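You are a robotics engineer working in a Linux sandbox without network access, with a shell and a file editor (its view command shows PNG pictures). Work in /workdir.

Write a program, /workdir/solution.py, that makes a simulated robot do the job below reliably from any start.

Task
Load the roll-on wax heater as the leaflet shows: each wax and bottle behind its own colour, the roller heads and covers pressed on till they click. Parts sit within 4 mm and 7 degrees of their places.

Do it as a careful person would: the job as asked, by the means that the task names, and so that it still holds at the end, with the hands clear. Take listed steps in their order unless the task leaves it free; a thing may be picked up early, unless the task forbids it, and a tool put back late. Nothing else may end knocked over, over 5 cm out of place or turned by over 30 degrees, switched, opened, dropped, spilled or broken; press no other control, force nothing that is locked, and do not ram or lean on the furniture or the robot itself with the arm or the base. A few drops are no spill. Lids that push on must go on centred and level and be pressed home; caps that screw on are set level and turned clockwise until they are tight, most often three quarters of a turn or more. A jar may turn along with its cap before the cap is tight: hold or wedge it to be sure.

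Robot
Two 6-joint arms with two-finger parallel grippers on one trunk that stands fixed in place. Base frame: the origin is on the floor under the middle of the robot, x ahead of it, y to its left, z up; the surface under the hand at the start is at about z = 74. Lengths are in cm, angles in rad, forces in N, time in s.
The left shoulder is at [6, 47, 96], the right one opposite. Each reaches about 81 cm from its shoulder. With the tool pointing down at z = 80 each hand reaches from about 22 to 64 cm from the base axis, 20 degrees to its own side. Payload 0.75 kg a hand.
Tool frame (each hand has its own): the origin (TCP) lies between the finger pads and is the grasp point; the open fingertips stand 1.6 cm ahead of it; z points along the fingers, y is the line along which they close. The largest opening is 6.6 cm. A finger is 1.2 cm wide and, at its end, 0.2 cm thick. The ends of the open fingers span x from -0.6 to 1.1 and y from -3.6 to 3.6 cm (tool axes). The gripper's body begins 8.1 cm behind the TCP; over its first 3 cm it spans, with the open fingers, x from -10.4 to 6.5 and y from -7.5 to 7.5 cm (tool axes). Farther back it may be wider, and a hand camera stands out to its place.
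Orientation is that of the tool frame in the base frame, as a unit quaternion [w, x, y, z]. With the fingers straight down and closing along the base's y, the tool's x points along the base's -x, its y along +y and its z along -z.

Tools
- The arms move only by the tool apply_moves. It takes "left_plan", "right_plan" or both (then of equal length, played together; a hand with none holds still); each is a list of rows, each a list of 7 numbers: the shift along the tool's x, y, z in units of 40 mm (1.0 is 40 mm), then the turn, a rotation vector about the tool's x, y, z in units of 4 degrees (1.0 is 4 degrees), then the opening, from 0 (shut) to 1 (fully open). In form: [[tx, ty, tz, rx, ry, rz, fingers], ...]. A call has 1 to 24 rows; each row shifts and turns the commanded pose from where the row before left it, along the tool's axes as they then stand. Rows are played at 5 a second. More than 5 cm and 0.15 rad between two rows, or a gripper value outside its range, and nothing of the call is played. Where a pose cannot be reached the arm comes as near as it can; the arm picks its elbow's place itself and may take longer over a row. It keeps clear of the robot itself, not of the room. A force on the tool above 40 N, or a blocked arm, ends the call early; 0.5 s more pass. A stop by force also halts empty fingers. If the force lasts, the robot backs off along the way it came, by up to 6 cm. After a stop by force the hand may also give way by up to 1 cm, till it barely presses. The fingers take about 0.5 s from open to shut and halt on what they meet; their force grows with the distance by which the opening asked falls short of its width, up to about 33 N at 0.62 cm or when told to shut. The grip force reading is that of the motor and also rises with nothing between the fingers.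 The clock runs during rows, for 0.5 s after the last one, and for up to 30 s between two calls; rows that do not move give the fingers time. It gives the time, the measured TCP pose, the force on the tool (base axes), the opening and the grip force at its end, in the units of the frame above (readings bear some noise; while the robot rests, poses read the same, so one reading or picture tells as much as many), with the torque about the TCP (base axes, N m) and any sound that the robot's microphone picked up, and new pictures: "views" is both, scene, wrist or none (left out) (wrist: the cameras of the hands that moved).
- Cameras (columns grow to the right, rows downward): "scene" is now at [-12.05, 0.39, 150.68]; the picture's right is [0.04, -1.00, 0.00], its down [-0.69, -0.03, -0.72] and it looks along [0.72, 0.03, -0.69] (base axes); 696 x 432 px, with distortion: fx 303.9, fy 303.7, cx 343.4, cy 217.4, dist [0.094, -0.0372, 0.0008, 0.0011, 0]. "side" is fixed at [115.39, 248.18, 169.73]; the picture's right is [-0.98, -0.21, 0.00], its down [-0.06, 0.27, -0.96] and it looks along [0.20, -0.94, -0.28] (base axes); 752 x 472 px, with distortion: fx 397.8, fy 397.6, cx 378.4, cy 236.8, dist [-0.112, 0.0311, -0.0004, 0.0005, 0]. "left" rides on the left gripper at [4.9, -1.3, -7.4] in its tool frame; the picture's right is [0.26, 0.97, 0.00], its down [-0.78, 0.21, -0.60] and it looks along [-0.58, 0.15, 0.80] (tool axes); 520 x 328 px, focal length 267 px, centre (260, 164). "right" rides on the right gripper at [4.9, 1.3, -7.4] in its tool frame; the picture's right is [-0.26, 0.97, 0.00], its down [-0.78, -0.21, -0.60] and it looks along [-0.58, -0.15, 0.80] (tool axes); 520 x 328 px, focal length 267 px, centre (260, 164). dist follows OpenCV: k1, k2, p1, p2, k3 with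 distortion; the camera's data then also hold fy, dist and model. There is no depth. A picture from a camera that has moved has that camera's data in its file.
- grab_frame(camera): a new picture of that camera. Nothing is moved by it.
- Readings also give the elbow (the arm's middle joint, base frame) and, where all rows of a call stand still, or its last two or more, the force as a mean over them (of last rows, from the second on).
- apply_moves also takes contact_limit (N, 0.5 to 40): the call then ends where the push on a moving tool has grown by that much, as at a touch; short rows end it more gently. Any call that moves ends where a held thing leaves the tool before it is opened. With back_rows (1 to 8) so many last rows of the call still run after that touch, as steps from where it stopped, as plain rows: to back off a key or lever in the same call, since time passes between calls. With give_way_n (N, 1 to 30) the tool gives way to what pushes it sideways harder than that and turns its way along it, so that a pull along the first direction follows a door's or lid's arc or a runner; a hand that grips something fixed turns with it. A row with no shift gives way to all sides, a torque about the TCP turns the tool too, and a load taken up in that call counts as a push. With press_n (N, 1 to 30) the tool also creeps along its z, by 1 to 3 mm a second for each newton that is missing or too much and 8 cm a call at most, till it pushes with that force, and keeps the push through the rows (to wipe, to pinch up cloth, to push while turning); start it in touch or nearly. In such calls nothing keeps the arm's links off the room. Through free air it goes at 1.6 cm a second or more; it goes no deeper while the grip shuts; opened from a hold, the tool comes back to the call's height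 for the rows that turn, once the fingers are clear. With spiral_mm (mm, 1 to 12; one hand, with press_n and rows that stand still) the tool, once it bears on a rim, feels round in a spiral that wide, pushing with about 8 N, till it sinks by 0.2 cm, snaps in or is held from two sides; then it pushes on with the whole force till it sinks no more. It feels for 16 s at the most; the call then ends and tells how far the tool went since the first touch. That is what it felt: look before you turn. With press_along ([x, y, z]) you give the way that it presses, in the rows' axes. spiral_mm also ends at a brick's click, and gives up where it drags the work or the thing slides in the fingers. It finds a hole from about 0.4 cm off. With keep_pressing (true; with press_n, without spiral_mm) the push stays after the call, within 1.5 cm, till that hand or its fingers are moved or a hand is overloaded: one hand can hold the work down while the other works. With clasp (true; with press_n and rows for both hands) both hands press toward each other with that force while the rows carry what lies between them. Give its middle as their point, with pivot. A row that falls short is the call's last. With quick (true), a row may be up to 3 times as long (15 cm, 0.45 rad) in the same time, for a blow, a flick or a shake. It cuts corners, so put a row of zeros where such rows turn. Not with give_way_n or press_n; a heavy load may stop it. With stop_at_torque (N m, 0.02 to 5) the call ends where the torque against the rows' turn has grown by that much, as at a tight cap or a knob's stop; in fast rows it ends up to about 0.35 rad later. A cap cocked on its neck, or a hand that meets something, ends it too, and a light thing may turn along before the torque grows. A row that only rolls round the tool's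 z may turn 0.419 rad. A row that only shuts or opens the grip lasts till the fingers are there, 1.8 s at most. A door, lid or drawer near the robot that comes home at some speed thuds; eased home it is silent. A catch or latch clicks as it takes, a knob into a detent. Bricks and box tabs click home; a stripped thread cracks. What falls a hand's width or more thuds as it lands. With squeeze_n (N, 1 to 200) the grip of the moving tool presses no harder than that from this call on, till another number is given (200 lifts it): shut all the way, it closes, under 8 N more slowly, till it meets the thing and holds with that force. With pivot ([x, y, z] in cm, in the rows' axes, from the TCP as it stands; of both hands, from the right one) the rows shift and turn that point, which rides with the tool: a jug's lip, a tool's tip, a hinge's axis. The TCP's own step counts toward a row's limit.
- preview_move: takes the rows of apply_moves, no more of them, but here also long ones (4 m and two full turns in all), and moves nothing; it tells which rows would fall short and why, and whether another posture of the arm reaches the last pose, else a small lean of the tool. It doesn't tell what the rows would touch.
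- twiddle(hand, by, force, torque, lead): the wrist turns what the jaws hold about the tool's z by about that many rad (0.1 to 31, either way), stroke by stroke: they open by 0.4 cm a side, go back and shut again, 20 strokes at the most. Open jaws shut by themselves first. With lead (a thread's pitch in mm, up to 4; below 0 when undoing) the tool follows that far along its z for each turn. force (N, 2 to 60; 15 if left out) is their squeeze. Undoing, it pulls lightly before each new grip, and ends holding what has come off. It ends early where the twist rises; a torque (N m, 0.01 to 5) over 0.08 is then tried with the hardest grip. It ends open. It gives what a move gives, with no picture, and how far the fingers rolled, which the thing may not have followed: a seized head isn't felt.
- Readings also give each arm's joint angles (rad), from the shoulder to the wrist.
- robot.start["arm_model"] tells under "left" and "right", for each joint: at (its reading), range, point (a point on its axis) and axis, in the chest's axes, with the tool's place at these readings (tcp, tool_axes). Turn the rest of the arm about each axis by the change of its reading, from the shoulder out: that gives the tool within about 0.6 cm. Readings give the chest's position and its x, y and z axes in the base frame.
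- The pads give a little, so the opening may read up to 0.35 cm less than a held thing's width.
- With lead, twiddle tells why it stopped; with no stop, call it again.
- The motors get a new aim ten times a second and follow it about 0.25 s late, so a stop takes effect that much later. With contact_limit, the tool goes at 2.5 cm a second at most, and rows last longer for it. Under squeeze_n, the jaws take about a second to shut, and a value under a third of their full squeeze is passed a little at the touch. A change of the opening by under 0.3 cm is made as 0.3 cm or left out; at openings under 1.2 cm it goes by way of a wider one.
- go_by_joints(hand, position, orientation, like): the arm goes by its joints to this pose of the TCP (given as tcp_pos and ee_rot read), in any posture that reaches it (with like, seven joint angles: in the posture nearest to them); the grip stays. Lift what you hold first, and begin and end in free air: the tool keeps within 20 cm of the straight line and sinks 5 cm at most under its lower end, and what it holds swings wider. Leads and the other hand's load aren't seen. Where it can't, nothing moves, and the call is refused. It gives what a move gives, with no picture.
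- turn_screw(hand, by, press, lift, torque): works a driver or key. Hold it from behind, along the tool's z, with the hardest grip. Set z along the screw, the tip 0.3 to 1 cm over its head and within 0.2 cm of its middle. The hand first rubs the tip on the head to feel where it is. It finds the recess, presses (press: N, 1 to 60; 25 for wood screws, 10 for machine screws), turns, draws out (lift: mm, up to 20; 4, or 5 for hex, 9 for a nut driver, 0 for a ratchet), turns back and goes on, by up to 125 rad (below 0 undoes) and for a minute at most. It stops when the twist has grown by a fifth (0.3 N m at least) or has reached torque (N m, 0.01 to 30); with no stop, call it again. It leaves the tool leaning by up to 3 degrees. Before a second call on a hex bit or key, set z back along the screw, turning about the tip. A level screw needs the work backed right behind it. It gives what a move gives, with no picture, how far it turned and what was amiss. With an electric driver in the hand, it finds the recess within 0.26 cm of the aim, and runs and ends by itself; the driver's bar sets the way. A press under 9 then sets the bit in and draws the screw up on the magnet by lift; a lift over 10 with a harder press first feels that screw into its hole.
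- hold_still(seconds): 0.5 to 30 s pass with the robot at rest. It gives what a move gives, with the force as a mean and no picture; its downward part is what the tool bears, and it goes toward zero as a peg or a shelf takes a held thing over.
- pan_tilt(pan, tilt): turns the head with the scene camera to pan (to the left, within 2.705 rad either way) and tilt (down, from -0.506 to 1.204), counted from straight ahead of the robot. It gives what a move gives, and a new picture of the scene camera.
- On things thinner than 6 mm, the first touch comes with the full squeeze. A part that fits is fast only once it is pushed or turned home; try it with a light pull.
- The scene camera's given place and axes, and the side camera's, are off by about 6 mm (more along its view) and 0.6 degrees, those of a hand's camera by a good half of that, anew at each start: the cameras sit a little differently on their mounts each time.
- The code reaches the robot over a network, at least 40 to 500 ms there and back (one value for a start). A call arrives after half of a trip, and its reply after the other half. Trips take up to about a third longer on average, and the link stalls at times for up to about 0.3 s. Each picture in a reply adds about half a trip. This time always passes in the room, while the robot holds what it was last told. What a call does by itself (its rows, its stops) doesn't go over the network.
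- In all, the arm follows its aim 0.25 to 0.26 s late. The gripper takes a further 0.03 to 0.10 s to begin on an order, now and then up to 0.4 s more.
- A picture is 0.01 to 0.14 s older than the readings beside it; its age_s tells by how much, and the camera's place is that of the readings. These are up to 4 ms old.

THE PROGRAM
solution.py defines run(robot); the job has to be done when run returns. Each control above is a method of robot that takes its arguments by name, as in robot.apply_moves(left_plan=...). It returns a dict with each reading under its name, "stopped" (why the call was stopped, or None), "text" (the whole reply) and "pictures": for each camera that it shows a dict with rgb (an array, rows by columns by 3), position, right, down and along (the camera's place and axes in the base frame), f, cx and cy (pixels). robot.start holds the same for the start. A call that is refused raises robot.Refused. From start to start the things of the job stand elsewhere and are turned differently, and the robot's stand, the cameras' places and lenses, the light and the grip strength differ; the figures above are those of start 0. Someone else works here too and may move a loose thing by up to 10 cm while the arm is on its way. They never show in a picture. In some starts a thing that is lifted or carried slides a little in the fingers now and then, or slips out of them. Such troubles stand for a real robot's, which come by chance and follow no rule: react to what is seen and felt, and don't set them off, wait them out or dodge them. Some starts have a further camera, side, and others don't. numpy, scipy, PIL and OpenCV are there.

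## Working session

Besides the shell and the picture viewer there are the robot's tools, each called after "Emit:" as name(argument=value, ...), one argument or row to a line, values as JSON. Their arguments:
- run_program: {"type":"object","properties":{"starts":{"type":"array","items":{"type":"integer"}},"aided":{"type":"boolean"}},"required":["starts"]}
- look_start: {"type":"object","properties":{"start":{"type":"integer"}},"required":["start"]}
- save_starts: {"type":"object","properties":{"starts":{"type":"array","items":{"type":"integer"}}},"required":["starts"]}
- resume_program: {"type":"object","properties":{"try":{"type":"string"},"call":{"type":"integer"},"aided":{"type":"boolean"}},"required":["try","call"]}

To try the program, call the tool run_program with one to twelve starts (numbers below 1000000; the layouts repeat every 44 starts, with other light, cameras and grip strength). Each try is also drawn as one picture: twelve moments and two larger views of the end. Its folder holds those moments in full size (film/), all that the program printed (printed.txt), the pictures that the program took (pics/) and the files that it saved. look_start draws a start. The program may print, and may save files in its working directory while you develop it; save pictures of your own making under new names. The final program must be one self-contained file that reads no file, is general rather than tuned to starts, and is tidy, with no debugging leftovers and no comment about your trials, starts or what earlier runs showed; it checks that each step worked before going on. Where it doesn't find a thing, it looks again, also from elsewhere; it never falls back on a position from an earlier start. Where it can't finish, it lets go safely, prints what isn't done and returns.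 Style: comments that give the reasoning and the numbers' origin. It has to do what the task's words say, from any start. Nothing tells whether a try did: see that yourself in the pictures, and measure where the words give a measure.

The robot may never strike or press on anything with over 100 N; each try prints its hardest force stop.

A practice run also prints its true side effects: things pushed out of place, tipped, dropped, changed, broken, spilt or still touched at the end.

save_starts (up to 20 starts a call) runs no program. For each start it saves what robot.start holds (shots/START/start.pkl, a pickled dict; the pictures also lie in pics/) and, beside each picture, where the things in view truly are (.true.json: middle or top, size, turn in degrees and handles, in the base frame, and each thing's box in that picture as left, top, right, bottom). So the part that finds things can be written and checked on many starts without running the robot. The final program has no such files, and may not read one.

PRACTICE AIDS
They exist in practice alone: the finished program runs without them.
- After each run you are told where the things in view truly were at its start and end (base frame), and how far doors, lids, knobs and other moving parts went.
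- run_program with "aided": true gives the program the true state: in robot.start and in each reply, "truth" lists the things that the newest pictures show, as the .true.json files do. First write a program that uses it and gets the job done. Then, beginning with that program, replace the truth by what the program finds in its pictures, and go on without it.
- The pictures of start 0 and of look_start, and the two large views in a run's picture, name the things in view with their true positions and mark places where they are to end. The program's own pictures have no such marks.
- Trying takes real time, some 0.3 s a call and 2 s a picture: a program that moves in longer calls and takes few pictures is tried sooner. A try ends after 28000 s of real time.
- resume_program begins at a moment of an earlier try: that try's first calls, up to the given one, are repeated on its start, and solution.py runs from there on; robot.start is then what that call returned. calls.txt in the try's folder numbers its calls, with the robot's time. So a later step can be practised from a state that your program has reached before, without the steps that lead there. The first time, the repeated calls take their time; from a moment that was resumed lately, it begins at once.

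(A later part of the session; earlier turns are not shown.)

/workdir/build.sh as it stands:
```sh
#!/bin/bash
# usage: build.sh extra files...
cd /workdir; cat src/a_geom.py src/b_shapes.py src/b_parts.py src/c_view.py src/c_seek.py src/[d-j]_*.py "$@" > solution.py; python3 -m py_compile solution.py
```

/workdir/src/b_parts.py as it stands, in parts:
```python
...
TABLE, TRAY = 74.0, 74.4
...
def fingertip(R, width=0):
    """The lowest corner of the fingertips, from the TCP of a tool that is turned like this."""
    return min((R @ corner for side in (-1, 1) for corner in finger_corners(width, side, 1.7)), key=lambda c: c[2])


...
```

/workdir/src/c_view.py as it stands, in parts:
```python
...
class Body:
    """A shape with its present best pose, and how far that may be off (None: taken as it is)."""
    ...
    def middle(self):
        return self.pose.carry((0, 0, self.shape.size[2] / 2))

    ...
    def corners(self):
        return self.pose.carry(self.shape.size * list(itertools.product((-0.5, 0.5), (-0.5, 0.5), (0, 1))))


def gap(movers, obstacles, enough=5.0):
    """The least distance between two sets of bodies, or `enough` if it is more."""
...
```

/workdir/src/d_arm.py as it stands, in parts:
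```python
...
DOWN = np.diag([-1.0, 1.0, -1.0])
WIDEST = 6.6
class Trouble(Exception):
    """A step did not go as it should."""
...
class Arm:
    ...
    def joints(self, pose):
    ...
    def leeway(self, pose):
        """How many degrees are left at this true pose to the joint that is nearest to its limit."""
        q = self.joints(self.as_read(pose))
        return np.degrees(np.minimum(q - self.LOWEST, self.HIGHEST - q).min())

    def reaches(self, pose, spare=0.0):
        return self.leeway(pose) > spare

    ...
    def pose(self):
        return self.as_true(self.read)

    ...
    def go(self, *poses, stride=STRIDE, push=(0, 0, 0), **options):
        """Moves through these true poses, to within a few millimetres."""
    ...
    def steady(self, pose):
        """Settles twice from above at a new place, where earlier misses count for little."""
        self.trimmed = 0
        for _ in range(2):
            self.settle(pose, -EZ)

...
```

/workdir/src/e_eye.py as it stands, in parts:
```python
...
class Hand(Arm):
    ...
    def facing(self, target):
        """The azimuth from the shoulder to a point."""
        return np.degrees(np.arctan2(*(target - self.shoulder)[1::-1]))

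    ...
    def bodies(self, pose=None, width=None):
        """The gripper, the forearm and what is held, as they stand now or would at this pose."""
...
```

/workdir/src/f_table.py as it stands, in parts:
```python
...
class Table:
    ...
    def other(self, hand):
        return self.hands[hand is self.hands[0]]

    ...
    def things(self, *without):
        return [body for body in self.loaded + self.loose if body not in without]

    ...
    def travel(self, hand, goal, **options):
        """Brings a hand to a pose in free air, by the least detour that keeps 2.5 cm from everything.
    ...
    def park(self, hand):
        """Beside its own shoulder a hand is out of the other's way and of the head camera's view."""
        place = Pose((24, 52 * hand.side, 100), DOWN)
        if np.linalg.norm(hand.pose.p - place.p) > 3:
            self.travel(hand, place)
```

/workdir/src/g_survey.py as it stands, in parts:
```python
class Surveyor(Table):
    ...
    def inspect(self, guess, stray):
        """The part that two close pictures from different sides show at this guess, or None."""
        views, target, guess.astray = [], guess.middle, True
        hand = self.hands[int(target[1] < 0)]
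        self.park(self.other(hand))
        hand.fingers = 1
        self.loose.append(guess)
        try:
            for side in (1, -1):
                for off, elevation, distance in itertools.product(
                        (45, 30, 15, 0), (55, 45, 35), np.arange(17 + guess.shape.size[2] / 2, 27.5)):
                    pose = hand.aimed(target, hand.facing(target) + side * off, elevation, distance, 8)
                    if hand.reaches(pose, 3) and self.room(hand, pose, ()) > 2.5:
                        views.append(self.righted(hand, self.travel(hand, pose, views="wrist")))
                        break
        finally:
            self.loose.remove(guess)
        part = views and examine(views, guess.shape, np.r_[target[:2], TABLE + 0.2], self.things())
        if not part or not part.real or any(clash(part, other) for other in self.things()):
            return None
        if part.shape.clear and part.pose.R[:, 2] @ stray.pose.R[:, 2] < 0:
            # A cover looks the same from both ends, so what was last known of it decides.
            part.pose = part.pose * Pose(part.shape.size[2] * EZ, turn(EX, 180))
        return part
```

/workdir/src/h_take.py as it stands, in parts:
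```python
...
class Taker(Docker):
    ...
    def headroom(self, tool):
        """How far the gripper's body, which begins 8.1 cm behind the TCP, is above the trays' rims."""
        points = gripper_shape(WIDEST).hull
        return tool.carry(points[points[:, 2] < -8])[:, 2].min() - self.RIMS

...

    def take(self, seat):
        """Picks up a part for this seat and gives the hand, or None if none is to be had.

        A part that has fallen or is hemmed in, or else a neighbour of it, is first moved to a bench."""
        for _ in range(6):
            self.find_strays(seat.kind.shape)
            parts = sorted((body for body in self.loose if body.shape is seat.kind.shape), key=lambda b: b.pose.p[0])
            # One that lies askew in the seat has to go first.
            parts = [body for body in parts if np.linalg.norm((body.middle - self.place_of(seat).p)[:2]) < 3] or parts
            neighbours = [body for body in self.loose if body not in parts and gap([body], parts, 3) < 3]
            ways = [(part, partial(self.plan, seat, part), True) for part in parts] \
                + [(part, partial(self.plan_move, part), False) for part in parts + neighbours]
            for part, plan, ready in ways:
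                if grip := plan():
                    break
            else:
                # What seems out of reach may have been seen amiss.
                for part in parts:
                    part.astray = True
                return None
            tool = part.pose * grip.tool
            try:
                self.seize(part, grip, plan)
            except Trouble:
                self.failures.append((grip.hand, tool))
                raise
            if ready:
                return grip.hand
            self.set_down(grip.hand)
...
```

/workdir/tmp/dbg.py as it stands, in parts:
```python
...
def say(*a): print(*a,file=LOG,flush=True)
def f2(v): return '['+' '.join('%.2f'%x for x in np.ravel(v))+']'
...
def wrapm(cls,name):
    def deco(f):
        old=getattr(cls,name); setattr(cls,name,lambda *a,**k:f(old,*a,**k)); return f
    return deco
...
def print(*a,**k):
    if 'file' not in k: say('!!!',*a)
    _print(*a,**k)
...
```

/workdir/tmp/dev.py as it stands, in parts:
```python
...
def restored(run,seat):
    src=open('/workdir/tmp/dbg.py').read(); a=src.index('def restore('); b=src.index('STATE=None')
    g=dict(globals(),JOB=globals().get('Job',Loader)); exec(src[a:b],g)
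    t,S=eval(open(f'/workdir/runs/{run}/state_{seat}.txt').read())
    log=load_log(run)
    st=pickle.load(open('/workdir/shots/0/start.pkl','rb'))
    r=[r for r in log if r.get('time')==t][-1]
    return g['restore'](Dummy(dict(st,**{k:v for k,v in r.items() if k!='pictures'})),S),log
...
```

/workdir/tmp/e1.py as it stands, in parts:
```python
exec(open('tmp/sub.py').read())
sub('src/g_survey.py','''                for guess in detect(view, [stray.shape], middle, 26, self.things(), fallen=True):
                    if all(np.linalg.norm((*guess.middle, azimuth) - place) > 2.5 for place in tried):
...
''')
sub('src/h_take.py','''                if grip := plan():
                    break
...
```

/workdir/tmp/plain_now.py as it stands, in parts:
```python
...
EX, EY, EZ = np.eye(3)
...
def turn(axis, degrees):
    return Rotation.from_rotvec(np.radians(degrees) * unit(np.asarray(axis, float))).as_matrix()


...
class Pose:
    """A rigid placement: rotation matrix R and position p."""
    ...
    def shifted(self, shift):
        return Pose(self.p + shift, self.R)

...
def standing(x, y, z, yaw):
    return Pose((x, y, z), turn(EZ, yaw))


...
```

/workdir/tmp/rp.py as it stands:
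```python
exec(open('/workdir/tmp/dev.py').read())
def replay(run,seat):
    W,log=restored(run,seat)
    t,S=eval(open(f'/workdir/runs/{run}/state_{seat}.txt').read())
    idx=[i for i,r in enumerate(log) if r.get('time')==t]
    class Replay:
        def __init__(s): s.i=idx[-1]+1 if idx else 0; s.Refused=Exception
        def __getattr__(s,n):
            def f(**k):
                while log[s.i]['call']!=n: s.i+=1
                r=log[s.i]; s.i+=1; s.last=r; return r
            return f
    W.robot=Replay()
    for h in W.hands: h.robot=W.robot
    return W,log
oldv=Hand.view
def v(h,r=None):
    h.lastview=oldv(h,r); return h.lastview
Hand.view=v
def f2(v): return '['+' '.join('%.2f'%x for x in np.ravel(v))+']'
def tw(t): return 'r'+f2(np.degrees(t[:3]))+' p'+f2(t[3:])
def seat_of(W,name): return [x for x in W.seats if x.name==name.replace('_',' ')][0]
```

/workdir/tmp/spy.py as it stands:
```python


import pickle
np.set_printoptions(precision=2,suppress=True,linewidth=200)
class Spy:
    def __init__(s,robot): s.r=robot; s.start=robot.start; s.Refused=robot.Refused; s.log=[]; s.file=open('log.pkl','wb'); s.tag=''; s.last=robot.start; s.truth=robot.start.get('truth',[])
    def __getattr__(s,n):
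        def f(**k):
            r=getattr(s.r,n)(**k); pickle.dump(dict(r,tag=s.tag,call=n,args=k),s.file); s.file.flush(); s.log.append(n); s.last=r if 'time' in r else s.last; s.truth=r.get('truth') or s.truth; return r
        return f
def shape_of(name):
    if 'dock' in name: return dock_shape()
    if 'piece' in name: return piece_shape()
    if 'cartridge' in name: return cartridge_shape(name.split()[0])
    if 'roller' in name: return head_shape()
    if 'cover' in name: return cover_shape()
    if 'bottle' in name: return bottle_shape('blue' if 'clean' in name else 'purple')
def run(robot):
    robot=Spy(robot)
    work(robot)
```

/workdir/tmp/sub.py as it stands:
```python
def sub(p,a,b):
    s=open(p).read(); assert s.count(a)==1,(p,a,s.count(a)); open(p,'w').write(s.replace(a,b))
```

```bash
cd /workdir; cat src/i_load.py; cat tmp/x7.py; cat tmp/res.py
```

```text
class Loader(Taker):
    """Puts the parts in their seats. One hand works; the other watches it from the side."""

    def posts(self, watcher, target, obstacles):
        """Poses for the watching hand on either side of the row, 90 degrees apart as seen from the target."""
        posts, labels = [], self.dock.pose.carry([(0, -4.6, PLATE)])
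        for side in (1, -1):
            options = []
            for off, elevation, distance, below in itertools.product(
                    (45, 35, 55, 25), (14, 20, 28, 36, 46), (24, 28, 32), (16, 8, 22)):
                # The dock sets the picture right, so it is to lie in the half that the fingers leave free.
                over = np.degrees((target[2] - TABLE - RIM - 1) / distance) * np.cos(np.radians(elevation))
                pose = watcher.aimed(target, -watcher.side * (90 + side * off), elevation, distance, below - over)
                if watcher.reaches(pose, 6) and in_sight(pose.carry(watcher.mount.p), labels, None, [self.PLINTH]).all():
                    options.append((abs(off - 45) + abs(elevation - 26) + 3 * distance + 1.5 * abs(below - 16), pose))
            for _, pose in sorted(options, key=lambda o: o[0]):
                if self.room(watcher, pose, obstacles) > 2.8:
                    posts.append(pose)
                    break
        if not posts:
            raise Trouble("there is no place to watch from")
        return sorted(posts, key=lambda pose: np.linalg.norm(pose.p - watcher.pose.p))

    def take_post(self, seat):
        watcher = self.other(seat.hand)
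        watcher.fingers = 1
        if np.linalg.norm(watcher.pose.p - seat.posts[0].p) > 3:
            self.travel(watcher, seat.posts[0])
        return watcher

    def watch(self, watcher, reply=None):
        """The watching hand's picture, set right by the dock and its load."""
        view = watcher.view(reply)
        if lock(view, self.loaded, [*self.other(watcher).bodies(), *self.loose, self.PLINTH], reach=3.0) < 0.38:
            raise Trouble("the dock is not where it was")
        watcher.learn(view)
        view.watching = True
        return view

    def look(self, seat, both=True):
        """A picture of the seat from the post that the watcher stands at, or one from each post."""
        watcher = self.take_post(seat)
        views = [self.watch(watcher)]
        if both and len(seat.posts) > 1:
            seat.posts.reverse()
            # The straight way would cut in toward the working hand, so the watcher swings round.
            target = self.place_of(seat).p + (seat.kind.entry + 1) * EZ
            middle = watcher.aimed(target, -90 * watcher.side, 42, 29, 16)
            self.travel(watcher, self.raised(watcher, middle, 3, unit(middle.p - target), seat.hand.bodies()))
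            views.append(self.watch(watcher, self.travel(watcher, seat.posts[0], views="wrist")))
        return views

    def measure(self, views, part, screens):
        """Fits a part at the dock, and what is already on it, to pictures that show it."""
        screens = [*screens, *self.loose, self.PLINTH]
        others = [body for body in self.loaded if body is not part]
        guesses = [part.pose]
        for view in views:
            trial = copy.copy(view)
            trial.prior = view.frame
            lock(trial, [Body(part.shape, guesses[-1])], [*others, *screens], reach=1.5, rolls=(0, -3, 3))
            guesses.append(view.frame * trial.frame.inverse() * guesses[-1])
        if part.shape.clear:
            # Its edges are faint beside those that show through it.
            guesses += [part.pose.shifted(0.35 * s * e) for s in (-1, 1) for e in (EX, EY, EZ)]
        results = []
        for part.pose in guesses:
            trials = [copy.copy(view) for view in views]
            for trial in trials:
                if trial.watching:
                    trial.prior, trial.spread = trial.frame, sigmas(0.05, 0.05, 0.02, 0.02)
            fit(trials, [part], [*others, *screens], (3.5, 2.5, 1.6, 1.0))
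            surprise = part.pose.twist_from(part.prior) / part.spread
            results.append((merit(part) - 0.15 * surprise @ surprise, part.pose, [t.frame for t in trials]))
        _, part.pose, frames = max(results, key=lambda r: r[0])
        for view, frame in zip(views, frames):
            view.frame = frame
        fit(views, [part, *others], screens, (2, 1.3, 1.0, 0.8))
        return part.support

    def sight(self, seat, both=True):
        """Measures the held part, and so how it truly sits under the hand. Gives whether that is
        as it was thought to be, to the 2.5 mm and 2 degrees that the seats' chamfers take up.

        One picture tells little along its line of sight; there the last measurement holds."""
        hand, part = seat.hand, seat.hand.held
        views, own = self.look(seat, both or part.shape.clear), []
        self.check_grip(hand)
        part.pose = part.prior = hand.pose * hand.hold
        part.spread = sigmas(3, 3, 0.6, 0.5) if len(views) > 1 else sigmas(0.7, 0.7, 0.08, 0.08)
        if part.shape.clear:
            # The hand's own camera sees the dock through it, and its edges from near by.
            own = [hand.view()]
            if Trace(own[0], self.dock, self.loaded).weight.sum() > 40:
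                lock(own[0], self.loaded, [*self.loose, self.PLINTH], reach=1.5)
                part.pose = own[0].frame * hand.hold
        if self.measure(views + own, part, hand.bodies()[:2]) < 0.4:
            raise Trouble("the held part is not to be seen")
        for view in own:
            hand.learn(view)
        surprise = part.pose.twist_from(part.prior)
        if part.shape.clear and np.linalg.norm(surprise[:3]) < np.radians(4):
            # Faint edges give its middle well, but its turn only to 1.5 degrees: that is averaged.
            middle, part.pose = part.middle, part.prior.moved(surprise / 2)
            part.pose = part.pose.shifted(middle - part.middle)
            surprise = part.pose.twist_from(part.prior)
        hand.hold = hand.pose.inverse() * part.pose
        return np.linalg.norm(surprise[3:]) < 0.25 and np.linalg.norm(surprise[:3]) < np.radians(2)

    def press(self, hand, tool, limit, by_height):
        """Pushes down toward a pose of the tool till the part is home, or the force reads `limit`.

        Home is told by a click, or `by_height` where that is known well enough.
        Some 6 N of that reading are the joints' own friction, and the arm gives 1 cm to 10 N."""
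        height, push = hand.pose.p[2] - tool.p[2], 0
        for _ in range(25):
            aim, left = 0, limit + 3 - hand.force[2]
            if height > 0.9:
                aim, push = max(height - np.clip(left / 10, 0.4, 1.5), 0), max(hand.force[2] - 6, 0)
            else:
                push += min(left, 5)
            if hand.meets(tool.shifted(aim * EZ), push=-push * EZ, stride=0.5):
                return
            before, height = height, hand.pose.p[2] - tool.p[2]
            home = height < 0.3 and before - height < 0.1 if by_height else hand.clicked
            # Going deeper than the seat allows, the fingers are sliding on the part or past it.
            if home or height < -0.5 or hand.force[2] > limit and before - height < 0.2:
                break
        hand.go(tool.shifted(height * EZ), push=-2 * EZ)

    def put(self, hand, seat):
        """Brings the held part into its seat and lets go of it."""
        kind, part = seat.kind, hand.held

        def way_round(spare, yaws=None):
            setting = self.setting(hand, seat, hand.hold, spare, yaws)
            if setting is None:
                raise Trouble(f"the {kind.name} cannot be brought to its seat in this grip")
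            return setting[1]

        def tool(height=0):
            return self.place_of(seat) * standing(0, 0, height, yaw) * hand.hold.inverse()

        yaw = way_round(2)
        first = self.raised(hand, tool(kind.over + 1), 2.5)
        seat.hand, seat.reading, hand.clicked = hand, hand.as_read(tool()), False
        seat.posts = self.posts(self.other(hand), self.place_of(seat).p + (kind.entry + 1) * EZ,
                                hand.bodies(tool(), WIDEST) + hand.bodies(first))
        # A hand that has taken its part in the aisle stands where the watcher is to go, so it goes first.
        if hand.side * (hand.pose.p[1] - self.aisle) < 17:
            self.park(self.other(hand))
        else:
            self.take_post(seat)
        self.carry(hand, first)
        for attempt in range(4):
            # The part may have slid in the fingers, so that the arm no longer reaches the seat with it.
            self.sight(seat)
            way_round(-1, [yaw])
            # Under a load the arm sags by up to 2 cm. That is trimmed away up here, clear of all rims.
            hand.steady(hand.pulled_in(tool(first.p[2] - tool().p[2])))
            if self.enter(seat, tool, attempt > 0):
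                self.press(hand, tool(), 28, by_height=not kind.clicks)
                # A part that has jammed in the first 1.5 cm would tip over if it were let go.
                if kind.clicks or hand.pose.p[2] - tool().p[2] < kind.entry - 1.5:
                    break
            hand.go(hand.pulled_in(hand.pose.shifted((first.p[2] - hand.pose.p[2]) * EZ)), stride=1.0)
        else:
            raise Trouble(f"the {kind.name} does not go in")
        # If it has slid in the fingers, it is higher than they tell, never lower than its seat.
        part.pose = hand.pose * hand.hold
        part.pose = part.pose.shifted(max(self.place_of(seat).p[2] - part.pose.p[2], 0) * EZ)
        seat.reading = hand.read
        hand.grip(kind.opening)
        hand.held, seat.part = None, part

    def enter(self, seat, tool, careful):
        """Lines the held part up and lowers it into the mouth of its seat. Gives whether it went in.

        `tool` gives the tool's pose for a height of the part above its seat."""
        hand, kind = seat.hand, seat.kind

        def line_up(height, both, rounds=3):
            hand.steady(tool(height))
            for left in range(rounds)[::-1]:
                if self.sight(seat, both) or not left:
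                    return hand.run_up(tool(height), -EZ)
                hand.settle(tool(height), -EZ)
                both = True

        def on_rim():
            return not hand.clicked and hand.pose.p[2] - tool().p[2] > kind.entry - 0.32

        hand.go(hand.pulled_in(tool(kind.over + 1.2)), stride=1.5, contact_limit=12)
        if kind.over > kind.entry and all(
                hand.meets(*line_up(kind.over + 0.7, True, rounds), tool(kind.entry + 1), stride=1.0, contact_limit=12)
                for rounds in (1, 2, 3)):
            # Both ends of a clear cover look alike. One that never passes the roller is shut below.
            hand.hold = hand.hold * Pose(kind.shape.size[2] * EZ, turn(EX, 180))
            raise Trouble(f"the {kind.name} is upside down")
        # A part that meets a rim instead of the opening stays behind by the 7 mm of this try.
        hand.go(*line_up(kind.entry + 0.5, careful), tool(kind.entry - 0.7), stride=0.5)
        if on_rim():
            hand.go(tool(kind.entry - 0.7), push=-4 * EZ)
        if on_rim():
            hand.feel_round()
            if on_rim():
                return False
            # The part has found the opening, so that is where it is.
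            part = hand.pose * hand.hold
            hand.hold = hand.pose.inverse() * part.shifted((self.place_of(seat).p - part.p) * (1, 1, 0))
        return True

    def find_seated(self, seat):
        """Measures a part that has been let go in its seat, and gives whether it is to be seen.

        If it fits badly there it may have tipped, but a looser fit has to be clearly better."""
        part, views, fits = seat.part, self.look(seat), []
        tipped = [part.pose * Pose(R=turn(axis, angle)) for axis in (EX, EY) for angle in (-15, 15)]
        for guess in (part.pose, part.pose, *tipped):
            part.pose = part.prior = guess
            part.spread = sigmas(8, 4, 1, 1) if fits else sigmas(1.5, 2, 0.3, 0.4)
            fits.append((self.measure(views, part, seat.hand.bodies()) - 0.1 * bool(fits), part.pose))
            if fits[-1][0] > 0.58:
                break
        support, part.pose = max(fits, key=lambda f: f[0])
        return support > 0.4

    def secure(self, seat):
        """Checks that a part sits as it should, and presses it home if it only stands proud.

        One that is askew or gone counts as loose again."""
        hand, kind, part = seat.hand, seat.kind, seat.part
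        for attempt in range(4):
            hand.go(self.raised(hand, hand.pose, 2.5), stride=1.5)
            seen = self.find_seated(seat)
            place = self.place_of(seat)
            miss = part.pose.p - place.p
            askew = max(part.pose.lean, 0 if kind.shape.round else abs(wrap(part.pose.yaw - place.yaw, 180)))
            # Three quarters of the task's 4 mm and 7 degrees leave room for the error of measuring.
            in_line = seen and np.linalg.norm(miss[:2]) < 0.3 and askew < 5.2
            if hand.clicked if kind.clicks else in_line and miss[2] < 0.25:
                pose = part.pose if in_line else place
                part.pose = part.prior = standing(*pose.p[:2], place.p[2], pose.yaw)
                part.spread, seat.done = sigmas(0.2, 0.7, 0.04, 0.03), True
                return
            if not seen or np.linalg.norm(miss[:2]) > 0.4 or askew > 9:
                break
            if attempt == 3:
                if seat.below and not kind.clicks:
                    # It stays, since pulling on it would lift the part that it is wedged in.
                    raise Trouble(f"the {kind.name} does not go home")
                break
            self.poke(seat, miss[2])
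            part.pose = part.pose.shifted(-miss[2] * EZ)
        seat.part, part.astray = None, not seen
        self.loose.append(part)
        raise Trouble(f"the {kind.name} does not sit as it should")

    def poke(self, seat, height):
        """Presses on the top of a part that stands `height` above its seat.

        Fingertips 6 mm apart stand firmly on a flat top, and astride the crest of a roller."""
        hand, kind = seat.hand, seat.kind

        def tool(height):
            # The part lay midway between the fingers, which tells more than the pictures do.
            left = hand.as_true(seat.reading)
            top = left.inverse().carry(self.place_of(seat).carry((0, 0, kind.shape.size[2])))
            return (left * Pose((top - fingertip(left.R) @ left.R) * (1, 0, 1))).shifted(height * EZ)

        hand.fingers = 0.6 / WIDEST
        self.travel(hand, self.raised(hand, tool(height), 2.5))
        hand.settle(tool(height + 0.8), -EZ)
        self.press(hand, tool(-0.2), 33, by_height=False)
        hand.go(tool(height + 1.5))
        hand.fingers = 1
NSEATS=14; STOP=False
DROPPED=set()
@wrapm(Loader,'put')
def _(old,W,hand,seat):
    k=W.seats.index(seat); seed=int(abs(W.hands[0].mount.p[0])*1e5); rng=np.random.default_rng(seed+k)
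    if k in DROPPED or k not in DROPS(seed): return old(W,hand,seat)
    DROPPED.add(k); part=hand.held; st=W.setting(hand,seat,hand.hold,2)
    if not st: return old(W,hand,seat)
    W.park(W.other(hand))
    first=W.raised(hand,st[1].shifted((seat.kind.over+1)*EZ)*hand.hold.inverse(),2.0)
    way=hand.between(hand.pose,first,3); j=int(rng.uniform(0.1,0.62)*len(way))
    lift=max(0,max(2.5-W.room(hand,p) for p in way[:j+3]))*2.5
    way=[hand.pulled_in(p.shifted(lift*EZ)) for p in way]
    W.travel(hand,way[max(j-2,0)])
    rows=[]
    for i in range(4):
        p=hand.command.shifted(way[j+i-1].p-way[max(j+i-2,0)].p); step=hand.command.inverse()*p
        rows.append([*map(float,step.p/4),0,0,0,0.0 if i<1 else (part.shape.size[1]+0.5)/WIDEST]); hand.command=p
    r=W.robot.apply_moves(**{hand.name+'_plan':rows},views='none'); hand.note(r); hand.aim=hand.read
    if r['stopped']: hand.command=hand.read
    hand.grip(0); say('DROP',seat.name,f2((hand.pose*hand.hold).p),r.get('heard'))
    raise Trouble('injected drop')
DROPS=lambda seed:[(0,3,6,9,12,7),(1,4,7,10,13,5),(2,5,8,11,9,6)][seed%3]
# usage: res.py run_dir seat_name [extra lines]  -> writes tmp/x5.py and tells the call to resume from
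import sys,re
t,S=eval(open(f'/workdir/runs/{sys.argv[1]}/state_{sys.argv[2]}.txt').read())
open('/workdir/tmp/x5.py','w').write(f'STATE={S!r}\n'+'\n'.join(sys.argv[3:])+'\n')
print([l for l in open(f'/workdir/runs/{sys.argv[1]}/calls.txt') if abs(float(l.split()[1])-t)<.06][-1:],t)
```

```bash
cd /workdir; cat > tmp/e2.py <<'E'
exec(open('tmp/sub.py').read())
sub('src/g_survey.py','''                        (45, 30, 15, 0), (55, 45, 35), np.arange(17 + guess.shape.size[2] / 2, 27.5)):''','''                        (45, 30, 15, 0, 70), (55, 45, 35, 70), np.arange(17 + guess.shape.size[2] / 2, 27.5)):''')
sub('src/h_take.py','''                # What seems out of reach may have been seen amiss.
                for part in parts:
                    part.astray = True
                return None
''','''                # What seems out of reach may have been seen amiss, so it is looked at anew.
                for part in parts:
                    part.astray = True
                if any(map(self.tow, parts)):
                    continue
                return None
''')
sub('src/h_take.py','''    def take(self, seat):
''','''    def tow(self, part):
        """Draws a part 9 cm down the aisle, with the fingertips pressing on its top; gives whether it could.

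        This reaches farther than a grip, since the tool may lean whichever way the part lies."""
        top, way = np.r_[part.middle[:2], part.corners[:, 2].max()], -9 * EX
        hand, width = self.hands[int(top[1] < 0)], 1.2
        if top[0] < 47 or abs(top[1] - self.aisle) > 18 or gap([Body(part.shape, part.pose.shifted(way))], self.things(part), 1) < 1:
            return False
        for tilt in range(0, 60, 5):
            R = turn(EZ, hand.facing(top)) @ turn(EY, -tilt) @ DOWN
            tool = Pose(top - fingertip(R, width) * EZ - R @ (0.95, 0, 1.7) * (1, 1, 0), R)
            if hand.reaches(tool.shifted(4 * EZ), 6) and all(
                    gap(hand.bodies(pose, width), self.things(part), 1) == 1 for pose in (tool, tool.shifted(way))):
                break
        else:
            return False
        self.park(self.other(hand))
        hand.fingers = width / WIDEST
        self.travel(hand, tool.shifted(4 * EZ))
        hand.steady(tool.shifted(1.5 * EZ))
        try:
            hand.go(tool, tool.shifted(way), push=-6 * EZ, stride=0.7)
        finally:
            part.pose = part.pose.shifted((hand.pose.p - tool.p) * (1, 1, 0))
        hand.go(hand.pose.shifted(5 * EZ), stride=1.5)
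        return True

    def take(self, seat):
''')
E
python3 tmp/e2.py; cat >> tmp/dbg.py <<'E'

@wrapm(Taker,'tow')
def _(old,W,part):
    n=len(W.robot.log); a=part.middle; r=old(W,part); say(f'  #{n}-{len(W.robot.log)} tow',r,f2(a),f2(part.middle)); return r
E
cat > tmp/t92.py <<'E'
exec(open('/workdir/tmp/rp.py').read())
W,log=restored('035_start3007','rose_cover')
for h in W.hands: h.error=(np.zeros(3),np.eye(3))
seat=seat_of(W,'rose cover')
print(W.aisle)
def tr(h,p,**k): print('   tilt %.0f'%(180-p.lean),f2(p.p),f2(p.R[:,2]),'leeway %.0f'%h.leeway(p),'headroom %.1f'%W.headroom(p.shifted(-4*EZ))); raise Trouble()
W.travel=tr; W.park=lambda h:None
for x,y,yaw in [(60.5,-3,-13),(60,0,0),(60,0,90),(64,0,0),(67,0,0)]:
    b=Body(seat.kind.shape,standing(x,y,TABLE,yaw)); W.loose.append(b)
    try: print(x,y,W.tow(b))
    except Trouble: pass
    W.loose.remove(b)
E
python3 tmp/t92.py; ls runs | tail -30; head -c 300 tmp/x5.py; tail -c 100 tmp/x5.py
```

```text
3.7260720786008266
   tilt 40 [60.22 -3.23 85.76] [0.50 0.40 -0.77] leeway 13 headroom 8.6
   tilt 45 [59.60 0.35 85.72] [0.53 -0.46 -0.71] leeway 9 headroom 7.7
   tilt 45 [59.60 0.35 85.72] [0.53 -0.46 -0.71] leeway 9 headroom 7.7
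64 0 False
67 0 False
029_start33
030_start30
031_start30
032_start30
033_start1003
033_start2010
033_start34
033_start35
033_start36
033_start37
033_start38
033_start39
034_start0
034_start11
034_start12
034_start14
034_start34
034_start39
035_start3007
035_start3100
035_start3201
035_start3302
035_start3403
035_start39
035_start82
035_start83
036_start82
037_start82
038_start3201
039_start3007
STATE={'aisle': 3.7260720786008266, 'model': {'left': {'at': [0.54175, 0.15603, 0.00017, 1.52105, -0.00017, 1.48074, 0.53896], 'range': [[-3.05433, 3.05433], [-1.81514, 1.22173], [0.0, 0.0], [0.03491, 3.10669], [-3.05433, 3.05433], [-1.8326, 2.19911], [-3.05433, 3.05433]], 'point': [[6.0, 47.0, -4.8069555], [-0.4845277115112565, -0.023178201324233275, -0.8744687917593363]]))]}
FIRST=10; NSEATS=12
```

```bash
cd /workdir; cat > tmp/e3.py <<'E'
exec(open('tmp/sub.py').read())
sub('src/h_take.py','''        for tilt in range(0, 60, 5):
            R = turn(EZ, hand.facing(top))''','''        for tilt in range(0, 75, 5):
            R = turn(EZ, hand.facing(top))''')
sub('src/h_take.py','''            if hand.reaches(tool.shifted(4 * EZ), 6) and all(''','''            if hand.reaches(tool.shifted(4 * EZ), 6) and self.headroom(tool) > 1 and all(''')
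E
python3 tmp/e3.py; python3 tmp/t92.py; ./build.sh tmp/spy.py tmp/dbg.py tmp/x5.py
```

```text
3.7260720786008266
   tilt 40 [60.22 -3.23 85.76] [0.50 0.40 -0.77] leeway 13 headroom 8.6
   tilt 45 [59.60 0.35 85.72] [0.53 -0.46 -0.71] leeway 9 headroom 7.7
   tilt 45 [59.60 0.35 85.72] [0.53 -0.46 -0.71] leeway 9 headroom 7.7
64 0 False
67 0 False
```

Emit:
resume_program(
  try="035_start3007",
  call=359,
  aided=true,
)

```text
start 3007: the program ran to its end; ended at 1441 s after 161 calls; force stops 0; side effects: none; picture: runs/040_start3007/film.png
truly, at the start (base frame, cm): wax heater dock middle [51.3, 4.1, 75.7], turned 46.0 degrees; wax hand piece middle [45.9, 41.7, 78.7], turned -90.0 degrees; honey wax cartridge middle [58.0, -34.0, 79.7], turned -85.0 degrees; wax hand piece middle [52.8, 42.1, 78.7], turned -87.0 degrees; rose wax cartridge middle [64.9, -34.0, 79.7], turned -89.0 degrees; wax hand piece middle [59.7, 42.6, 78.7], turned -84.0 degrees; aloe wax cartridge middle [51.1, -34.0, 79.7], turned -93.0 degrees; wax cleanser bottle middle [39.0, 41.6, 79.2], turned -96.0 degrees; wax oil bottle middle [44.2, -34.3, 79.2], turned -80.0 degrees; roller head middle [44.2, -23.3, 75.8], turned -95.0 degrees; heater cover middle [39.7, 30.6, 77.4], turned -82.0 degrees; roller head middle [51.1, -23.3, 75.8], turned -89.0 degrees; heater cover middle [46.6, 31.0, 77.4], turned -87.0 degrees; roller head middle [58.0, -23.3, 75.8], turned -83.0 degrees; heater cover middle [53.5, 31.5, 77.4], turned -92.0 degrees; heater tray middle [49.7, 36.7, 74.6], turned -86.0 degrees
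truly, at the end (base frame, cm): wax heater dock middle [28.1, -0.3, 75.7], turned -90.0 degrees; wax hand piece middle [28.8, 7.8, 79.6], turned -90.0 degrees; honey wax cartridge middle [28.8, 7.8, 81.2], turned 90.0 degrees; wax hand piece middle [28.8, -0.2, 79.6], turned -90.0 degrees; rose wax cartridge middle [28.9, -0.2, 81.2], turned -90.0 degrees; wax hand piece middle [28.9, -8.3, 79.6], turned -90.0 degrees; aloe wax cartridge middle [28.9, -8.3, 81.2], turned -90.0 degrees; wax cleanser bottle middle [39.0, 41.6, 79.2], turned -96.0 degrees; wax oil bottle middle [44.2, -34.3, 79.2], turned -80.0 degrees; roller head middle [28.9, -8.2, 87.2], turned -91.0 degrees; heater cover middle [28.9, -8.3, 86.2], turned -90.0 degrees; roller head middle [28.9, -0.1, 87.2], turned -91.0 degrees; heater cover middle [28.8, 7.8, 86.2], turned 90.0 degrees; roller head middle [28.8, 7.8, 87.1], turned -91.0 degrees; heater cover middle [28.8, -0.2, 86.2], turned -90.0 degrees; heater tray middle [49.7, 36.7, 74.6], turned -86.0 degrees
rose cover: the left arm: stopped in row 7 (left hand): the held thing left the tool
honey cover: a part is no longer where it was
honey cover: a part is no longer where it was
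not done: [] rss MB 358
```

```bash
cd /workdir; cat tmp/w.sh; tmp/w.sh 040_start3007 | cut -c1-220
```

```text
#!/bin/bash
# events only
grep -v " miss \| v[123] \|confirm True\|seize plan \|dock \[\|survey\|no longer\|it sank" runs/$1/debug.txt | cut -c1-${W:-165} | awk '{k=$0; gsub(/[-0-9.]+/,"",k); if(k==p && k ~ /SEAT/){next}; p=k; print}'
#0 SEAT rose cover t 894.3 cpu 1
  #9 TROUBLE the left arm: stopped in row 7 (left hand): the held thing left the tool 
!!! rose cover: the left arm: stopped in row 7 (left hand): the held thing left the tool
  #13-15 inspect [43.99 7.66 76.05] lean 90 sc 0.58 -> [46.69 8.31 75.95] lean 88 sup 0.80 true [46.3, 7.8, 75.9] tilt 90 yaw -155.0
#54 SEAT honey cover t 1044.2 cpu 29
  #54 seize plan_move left [46.69 8.31 75.95] lean 88 tool tilt 2 w 5.8/6.6 true [46.3, 7.8, 75.9] tilt 90 yaw -155.0
  #64 TROUBLE the left arm: stopped in row 6 (left hand): the force on the tool changed by as much as was asked 
  #66 set down [42.00 16.73 75.90] lean 90
  #67-69 inspect [42.12 16.31 76.13] lean 90 sc 0.63 -> [41.85 16.44 75.62] lean 90 sup 0.78 true [41.8, 16.2, 75.9] tilt 90 yaw -120.0
  #69 seize plan_move left [41.85 16.44 75.62] lean 90 tool tilt 54 w 5.8/6.6 true [41.8, 16.2, 75.9] tilt 90 yaw -120.0
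  #70 confirm False [('[41.85 16.44 75.62]', True)]
  #71-73 inspect [41.99 17.08 76.00] lean 90 sc 0.63 -> [41.92 16.27 75.75] lean 89 sup 0.77 true [41.8, 16.2, 75.9] tilt 90 yaw -120.0
  #73 seize plan_move left [41.92 16.27 75.75] lean 89 tool tilt 54 w 5.8/6.6 true [41.8, 16.2, 75.9] tilt 90 yaw -120.0
  #74 confirm False [('[41.92 16.27 75.75]', True)]
  #78-80 inspect [42.17 17.01 76.16] lean 90 sc 0.60 -> [41.80 16.34 75.73] lean 90 sup 0.77 true [41.8, 16.2, 75.9] tilt 90 yaw -120.0
  #80 seize plan_move left [41.80 16.34 75.73] lean 90 tool tilt 36 w 5.8/6.6 true [41.8, 16.2, 75.9] tilt 90 yaw -120.0
  #90 TROUBLE the left arm: stopped in row 5 (left hand): the force on the tool changed by as much as was asked 
  #92 set down [42.00 16.73 77.20] lean 90
  #94-96 inspect [42.17 16.28 77.08] lean 1 sc 0.60 -> [41.80 16.19 77.29] lean 93 sup 0.80 true [41.6, 16.0, 77.2] tilt 90 yaw 121.0
  #96 seize plan_move left [41.80 16.19 77.29] lean 93 tool tilt 54 w 3.8/5.6 true [41.6, 16.0, 77.2] tilt 90 yaw 121.0
  #108 TROUBLE the left arm: stopped in row 5 (left hand): the force on the tool changed by as much as was asked 
  #110 set down [42.00 16.73 76.92] lean 0
  #111-113 inspect [41.26 17.77 77.12] lean 1 sc 0.67 -> [41.14 17.35 76.70] lean 2 sup 0.76 true [40.9, 17.0, 76.9] tilt 0 yaw -123.0
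```

```bash
cd /workdir; tmp/w.sh 035_start3100 | cut -c1-200 | head -40; ls runs/035_start3100 | grep state; grep -n "" runs/035_start3100/calls.txt | sed -n '1,3p'
```

```text
#27 SEAT honey hand piece t 114.5 cpu 44
#54 SEAT rose hand piece t 183.2 cpu 50
#100 SEAT aloe hand piece t 301.5 cpu 59
  #108 TROUBLE the left arm: stopped in row 6 (left hand): the held thing left the tool 
!!! aloe hand piece: the left arm: stopped in row 6 (left hand): the held thing left the tool
  #112-114 inspect [42.07 2.78 76.09] lean 90 sc 0.70 -> [42.08 2.93 75.61] lean 90 sup 0.75 true [42.0, 2.8, 75.9] tilt 90 yaw -100.0
!!! aloe hand piece: no such part is in sight and within reach
#114 SEAT honey cartridge t 355.2 cpu 71
#149 SEAT rose cartridge t 435.1 cpu 77
#183 SEAT rose roller head t 512.2 cpu 84
#210 SEAT honey roller head t 570.7 cpu 89
  #212 confirm False [('[50.57 -31.77 75.81]', True)]
  #215-217 inspect [44.18 -31.20 75.62] lean 0 sc 0.76 -> [43.75 -31.01 75.99] lean 1 sup 0.79 true [43.6, -31.2, 75.8] tilt 0 yaw -81.0
#244 SEAT rose cover t 673.6 cpu 107
#283 SEAT honey cover t 773.4 cpu 119
#321 SEAT blue bottle t 861.3 cpu 133
#350 SEAT purple bottle t 938.5 cpu 143
#378 SEAT aloe hand piece t 1009.5 cpu 151
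!!! aloe hand piece: no such part is in sight and within reach
state_aloe_hand_piece.txt
state_blue_bottle.txt
state_honey_cartridge.txt
state_honey_cover.txt
state_honey_hand_piece.txt
state_honey_roller_head.txt
state_purple_bottle.txt
state_rose_cartridge.txt
state_rose_cover.txt
state_rose_hand_piece.txt
state_rose_roller_head.txt
1:1 4.1 s apply_moves
2:2 7.7 s apply_moves
3:3 8.9 s pan_tilt
```

```bash
cd /workdir; python3 - <<'E'
s=open('src/h_take.py').read()
a=s.index('    def tow(self, part):'); b=s.index('        self.park(self.other(hand))\n        hand.fingers = width / WIDEST')
s=s[:a]+'''    def tow(self, part):
        """Draws a part 9 cm nearer, with the fingertips pressing on its top; gives whether it could.

        This reaches farther than a grip, since the tool may lean whichever way the part lies.
        It needs the bare table of the aisle."""
        top = np.r_[part.middle[:2], part.corners[:, 2].max()]
        hand, width = self.hands[int(top[1] < 0)], 1.2
        for off, tilt in itertools.product((0, 25, -25, 50, -50), range(0, 75, 5)):
            R, way = turn(EZ, hand.facing(top)) @ turn(EY, -tilt) @ DOWN, turn(EZ, hand.facing(top) + off) @ (-9, 0, 0)
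            tool = Pose(top - fingertip(R, width) * EZ - R @ (0.95, 0, 1.7) * (1, 1, 0), R)
            end = [Body(part.shape, part.pose.shifted(way)), *hand.bodies(tool.shifted(way), width)]
            if all(abs(y - self.aisle) < 17 for y in (top[1], top[1] + way[1])) and self.headroom(tool) > 1 \\
                    and all(hand.reaches(tool.shifted(shift), 6) for shift in (4 * EZ, way)) \\
                    and gap(hand.bodies(tool, width) + end, [*self.things(part), self.PLINTH], 2) == 2:
                break
        else:
            return False
'''+s[b:]
open('src/h_take.py','w').write(s)
E
cat >> tmp/t92.py <<'E'
W,log=restored('035_start3100','aloe_hand_piece')
for h in W.hands: h.error=(np.zeros(3),np.eye(3))
W.travel=tr; W.park=lambda h:None
print(W.aisle,[(f2(b.middle),round(b.pose.lean)) for b in W.loose])
E
python3 tmp/t92.py; python3 tmp/res.py 035_start3100 aloe_hand_piece 'FIRST=2; NSEATS=3'; cat runs/035_start3100/state_aloe_hand_piece.txt | head -c 30; ./build.sh tmp/spy.py tmp/dbg.py tmp/x5.py
```

```text
3.7260720786008266
60.5 -3 False
60 0 False
60 0 False
64 0 False
67 0 False
-5.4752092687537415 [('[48.56 -42.38 79.77]', 0), ('[55.63 21.13 76.98]', 0), ('[57.44 -32.93 75.89]', 0), ('[42.08 2.93 75.61]', 90)]
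['378 1009.5 s apply_moves\n'] 1009.5
(1009.5, {'aisle': -5.47520926
```

```bash
cd /workdir; cat > tmp/t93.py <<'E'
exec(open('/workdir/tmp/rp.py').read())
W,log=restored('035_start3007','rose_cover')
for h in W.hands: h.error=(np.zeros(3),np.eye(3))
seat=seat_of(W,'rose cover')
part=Body(seat.kind.shape,standing(60.5,-3,TABLE,-13)); self=W
top = np.r_[part.middle[:2], part.corners[:, 2].max()]
hand, width = self.hands[int(top[1] < 0)], 1.2
for off, tilt in itertools.product((0,), range(0, 75, 5)):
    R, way = turn(EZ, hand.facing(top)) @ turn(EY, -tilt) @ DOWN, turn(EZ, hand.facing(top) + off) @ (-9, 0, 0)
    tool = Pose(top - fingertip(R, width) * EZ - R @ (0.95, 0, 1.7) * (1, 1, 0), R)
    end = [Body(part.shape, part.pose.shifted(way)), *hand.bodies(tool.shifted(way), width)]
    print(tilt,f2(way),W.headroom(tool),[f2(np.degrees(hand.joints(tool.shifted(s)))) for s in (4*EZ,way)],gap(hand.bodies(tool, width) + end, [*self.things(part), self.PLINTH], 2))
E
python3 tmp/t93.py; grep -n "def gap" -A22 src/b_shapes.py
```

```text
0 [-7.00 -5.65 0.00] 14.449999999999989 ['[38.93 82.34 0.00 -0.00 97.66 -0.00]', '[38.93 84.89 0.00 -0.00 95.11 -0.00]'] 2
5 [-7.00 -5.65 0.00] 13.928993669049603 ['[38.93 82.14 0.00 0.00 92.86 -0.00]', '[38.93 79.73 10.10 -0.00 85.17 -0.00]'] 2
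10 [-7.00 -5.65 0.00] 13.33736859346817 ['[38.93 82.06 0.00 0.00 87.94 -0.00]', '[38.93 69.64 30.46 -0.00 69.90 -0.00]'] 2
15 [-7.00 -5.65 0.00] 12.679627397313865 ['[38.93 82.12 0.00 0.00 82.88 -0.00]', '[38.93 64.11 41.95 0.00 58.93 -0.00]'] 2
20 [-7.00 -5.65 0.00] 11.960775888244427 ['[38.93 82.32 0.00 0.00 77.68 -0.00]', '[38.93 60.03 50.90 0.00 49.07 -0.00]'] 2
25 [-7.00 -5.65 0.00] 11.18628496029828 ['[38.93 82.70 0.00 0.00 72.30 -0.00]', '[38.93 56.86 58.42 0.00 39.72 -0.00]'] 2
30 [-7.00 -5.65 0.00] 10.362048957087481 ['[38.93 79.31 7.94 0.00 62.75 0.00]', '[38.93 54.39 64.94 -0.00 30.67 -0.00]'] 2
35 [-7.00 -5.65 0.00] 9.49434081228381 ['[38.93 69.80 28.63 0.00 46.57 -0.00]', '[38.93 52.55 70.66 0.00 21.79 -0.00]'] 2
40 [-7.00 -5.65 0.00] 8.589764308805684 ['[38.93 65.43 39.31 0.00 35.26 -0.00]', '[38.93 51.29 75.70 0.00 13.02 -0.00]'] 2
45 [-7.00 -5.65 0.00] 7.655203820042814 ['[38.93 62.64 47.23 0.00 25.14 -0.00]', '[38.93 50.59 80.10 0.00 4.32 -0.00]'] 2
50 [-7.00 -5.65 0.00] 6.69777191561775 ['[38.93 60.85 53.51 0.00 15.64 -0.00]', '[38.93 50.43 83.89 180.00 4.32 -180.00]'] 2
55 [-7.00 -5.65 0.00] 5.72475523043633 ['[38.93 59.84 58.61 0.00 6.55 -0.00]', '[38.93 50.81 87.08 180.00 12.88 -180.00]'] 2
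60 [-7.00 -5.65 0.00] 4.743559008996357 ['[38.93 59.51 62.71 180.00 2.22 -180.00]', '[38.93 51.70 89.66 180.00 21.36 -180.00]'] 2
65 [-7.00 -5.65 0.00] 3.761650747005433 ['[38.93 59.78 65.93 180.00 10.71 -180.00]', '[38.93 53.09 91.61 180.00 29.70 -180.00]'] 2
70 [-7.00 -5.65 0.00] 2.786503359229755 ['[38.93 60.60 68.31 180.00 18.92 -180.00]', '[38.93 54.93 92.94 180.00 37.87 -180.00]'] 2
```

```bash
cd /workdir; python3 - <<'E'
s=open('src/h_take.py').read()
a=s.index('    def tow(self, part):'); b=s.index('    def take(self, seat):')
s=s[:a]+'''    def tow(self, part):
        """Draws a part 9 cm nearer, with the fingertips pressing on its top; gives whether it could.

        This reaches farther than a grip, since the tool may lean whichever way the part lies.
        It needs the bare table of the aisle."""
        top = np.r_[part.middle[:2], part.corners[:, 2].max()]
        hand, width = self.hands[int(top[1] < 0)], 1.2

        def touching(point):
            leans = (turn(EZ, hand.facing(point)) @ turn(EY, -tilt) @ DOWN for tilt in range(0, 50, 2))
            tools = (Pose(point - R @ (0.95, 0, 1.7), R) for R in leans)
            return next((tool for tool in tools if hand.reaches(tool, 4)), None)

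        for off in (0, 25, -25, 50, -50):
            way = turn(EZ, hand.facing(top) + off) @ (-9, 0, 0)
            tools = [touching(top + share * way) for share in np.linspace(0, 1, 7)]
            if None in tools or max(abs(y - self.aisle) for y in (top[1], top[1] + way[1])) > 17:
                continue
            moving = [Body(part.shape, part.pose.shifted(way)), *hand.bodies(tools[0], width), *hand.bodies(tools[-1], width)]
            if gap(moving, [*self.things(part), self.PLINTH], 2) == 2:
                self.park(self.other(hand))
                hand.fingers, part.pose = width / WIDEST, part.pose.shifted(way)
                self.travel(hand, tools[0].shifted(4 * EZ))
                hand.steady(tools[0].shifted(1.5 * EZ))
                hand.go(*tools, push=-6 * EZ, stride=0.7)
                hand.go(tools[-1].shifted(5 * EZ), stride=1.5)
                return True
        return False

'''+s[b:]
s=s.replace('''                hand.fingers, part.pose = width / WIDEST, part.pose.shifted(way)
                self.travel(hand, tools[0].shifted(4 * EZ))
                hand.steady(tools[0].shifted(1.5 * EZ))
''','''                hand.fingers = width / WIDEST
                self.travel(hand, tools[0].shifted(4 * EZ))
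                hand.steady(tools[0].shifted(1.5 * EZ))
                part.pose = part.pose.shifted(way)
''')
open('src/h_take.py','w').write(s)
E
cat >> tmp/t92.py <<'E'
try: print(W.tow(W.loose[-1]))
except Trouble: pass
E
python3 tmp/t92.py; ./build.sh tmp/spy.py tmp/dbg.py tmp/x5.py
```

```text
3.7260720786008266
   tilt 36 [60.32 -3.14 85.78] [0.46 0.37 -0.81] leeway 6 headroom 9.3
   tilt 40 [59.72 0.24 85.76] [0.48 -0.42 -0.77] leeway 5 headroom 8.6
   tilt 40 [59.72 0.24 85.76] [0.48 -0.42 -0.77] leeway 5 headroom 8.6
64 0 False
67 0 False
-5.4752092687537415 [('[48.56 -42.38 79.77]', 0), ('[55.63 21.13 76.98]', 0), ('[57.44 -32.93 75.89]', 0), ('[42.08 2.93 75.61]', 90)]
False
```

```bash
cd /workdir; cat > tmp/e4.py <<'E'
exec(open('tmp/sub.py').read())
sub('src/h_take.py','''        top = np.r_[part.middle[:2], part.corners[:, 2].max()]
        hand, width = self.hands[int(top[1] < 0)], 1.2
''','''        top, width = np.r_[part.middle[:2], part.corners[:, 2].max()], 1.2
''')
sub('src/h_take.py','''        for off in (0, 25, -25, 50, -50):
''','''        for hand, off in itertools.product(self.hands[::1 if top[1] > 0 else -1], (0, 20, -20, 40, -40)):
''')
E
python3 tmp/e4.py; python3 tmp/t92.py; ./build.sh tmp/spy.py tmp/dbg.py tmp/x5.py
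```

```text
3.7260720786008266
   tilt 36 [60.32 -3.14 85.78] [0.46 0.37 -0.81] leeway 6 headroom 9.3
   tilt 40 [59.72 -0.24 85.76] [0.48 0.42 -0.77] leeway 4 headroom 8.6
   tilt 40 [59.72 -0.24 85.76] [0.48 0.42 -0.77] leeway 4 headroom 8.6
64 0 False
67 0 False
-5.4752092687537415 [('[48.56 -42.38 79.77]', 0), ('[55.63 21.13 76.98]', 0), ('[57.44 -32.93 75.89]', 0), ('[42.08 2.93 75.61]', 90)]
   tilt 12 [42.42 3.40 83.42] [0.12 0.17 -0.98] leeway 6 headroom 10.8
```

Emit:
resume_program(
  try="035_start3100",
  call=378,
  aided=true,
)

```text
start 3100: the program ran to its end; ended at 1243 s after 74 calls; force stops 0; side effects: none; picture: runs/041_start3100/film.png
truly, at the start (base frame, cm): wax heater dock middle [51.5, -7.5, 75.7], turned 160.0 degrees; wax hand piece middle [48.7, 31.7, 78.7], turned -93.0 degrees; honey wax cartridge middle [55.3, -43.6, 79.7], turned -93.0 degrees; wax hand piece middle [55.6, 31.8, 78.7], turned -90.0 degrees; rose wax cartridge middle [62.1, -44.6, 79.7], turned -97.0 degrees; wax hand piece middle [62.5, 31.9, 78.7], turned -87.0 degrees; aloe wax cartridge middle [48.5, -42.7, 79.7], turned -101.0 degrees; wax cleanser bottle middle [41.7, 31.9, 79.2], turned -99.0 degrees; wax oil bottle middle [41.6, -42.1, 79.2], turned -88.0 degrees; roller head middle [43.1, -31.2, 75.8], turned -103.0 degrees; heater cover middle [41.9, 20.9, 77.4], turned -85.0 degrees; roller head middle [49.9, -32.1, 75.8], turned -97.0 degrees; heater cover middle [48.8, 21.0, 77.4], turned -90.0 degrees; roller head middle [56.8, -33.0, 75.8], turned -91.0 degrees; heater cover middle [55.7, 21.1, 77.4], turned -95.0 degrees; heater tray middle [52.1, 26.5, 74.6], turned -89.0 degrees
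truly, at the end (base frame, cm): wax heater dock middle [28.1, 0.4, 75.7], turned -93.0 degrees; wax hand piece middle [28.9, 0.3, 79.6], turned -93.0 degrees; honey wax cartridge middle [29.3, 8.5, 81.2], turned 87.0 degrees; wax hand piece middle [29.2, 8.4, 79.6], turned 88.0 degrees; rose wax cartridge middle [28.9, 0.3, 81.2], turned -93.0 degrees; wax hand piece middle [28.6, -7.6, 79.6], turned 87.0 degrees; aloe wax cartridge middle [48.5, -42.7, 79.7], turned -101.0 degrees; wax cleanser bottle middle [29.5, 15.0, 80.2], turned 40.0 degrees; wax oil bottle middle [28.2, -14.3, 80.2], turned -53.0 degrees; roller head middle [29.0, 0.4, 87.1], turned -94.0 degrees; heater cover middle [28.9, 0.3, 86.2], turned -93.0 degrees; roller head middle [29.3, 8.5, 87.1], turned 86.0 degrees; heater cover middle [29.2, 8.4, 86.2], turned -92.0 degrees; roller head middle [56.8, -33.0, 75.8], turned -91.0 degrees; heater cover middle [55.7, 21.1, 77.4], turned -95.0 degrees; wax tray middle [52.6, -37.7, 74.6], turned -98.0 degrees
not done: [] rss MB 215
```

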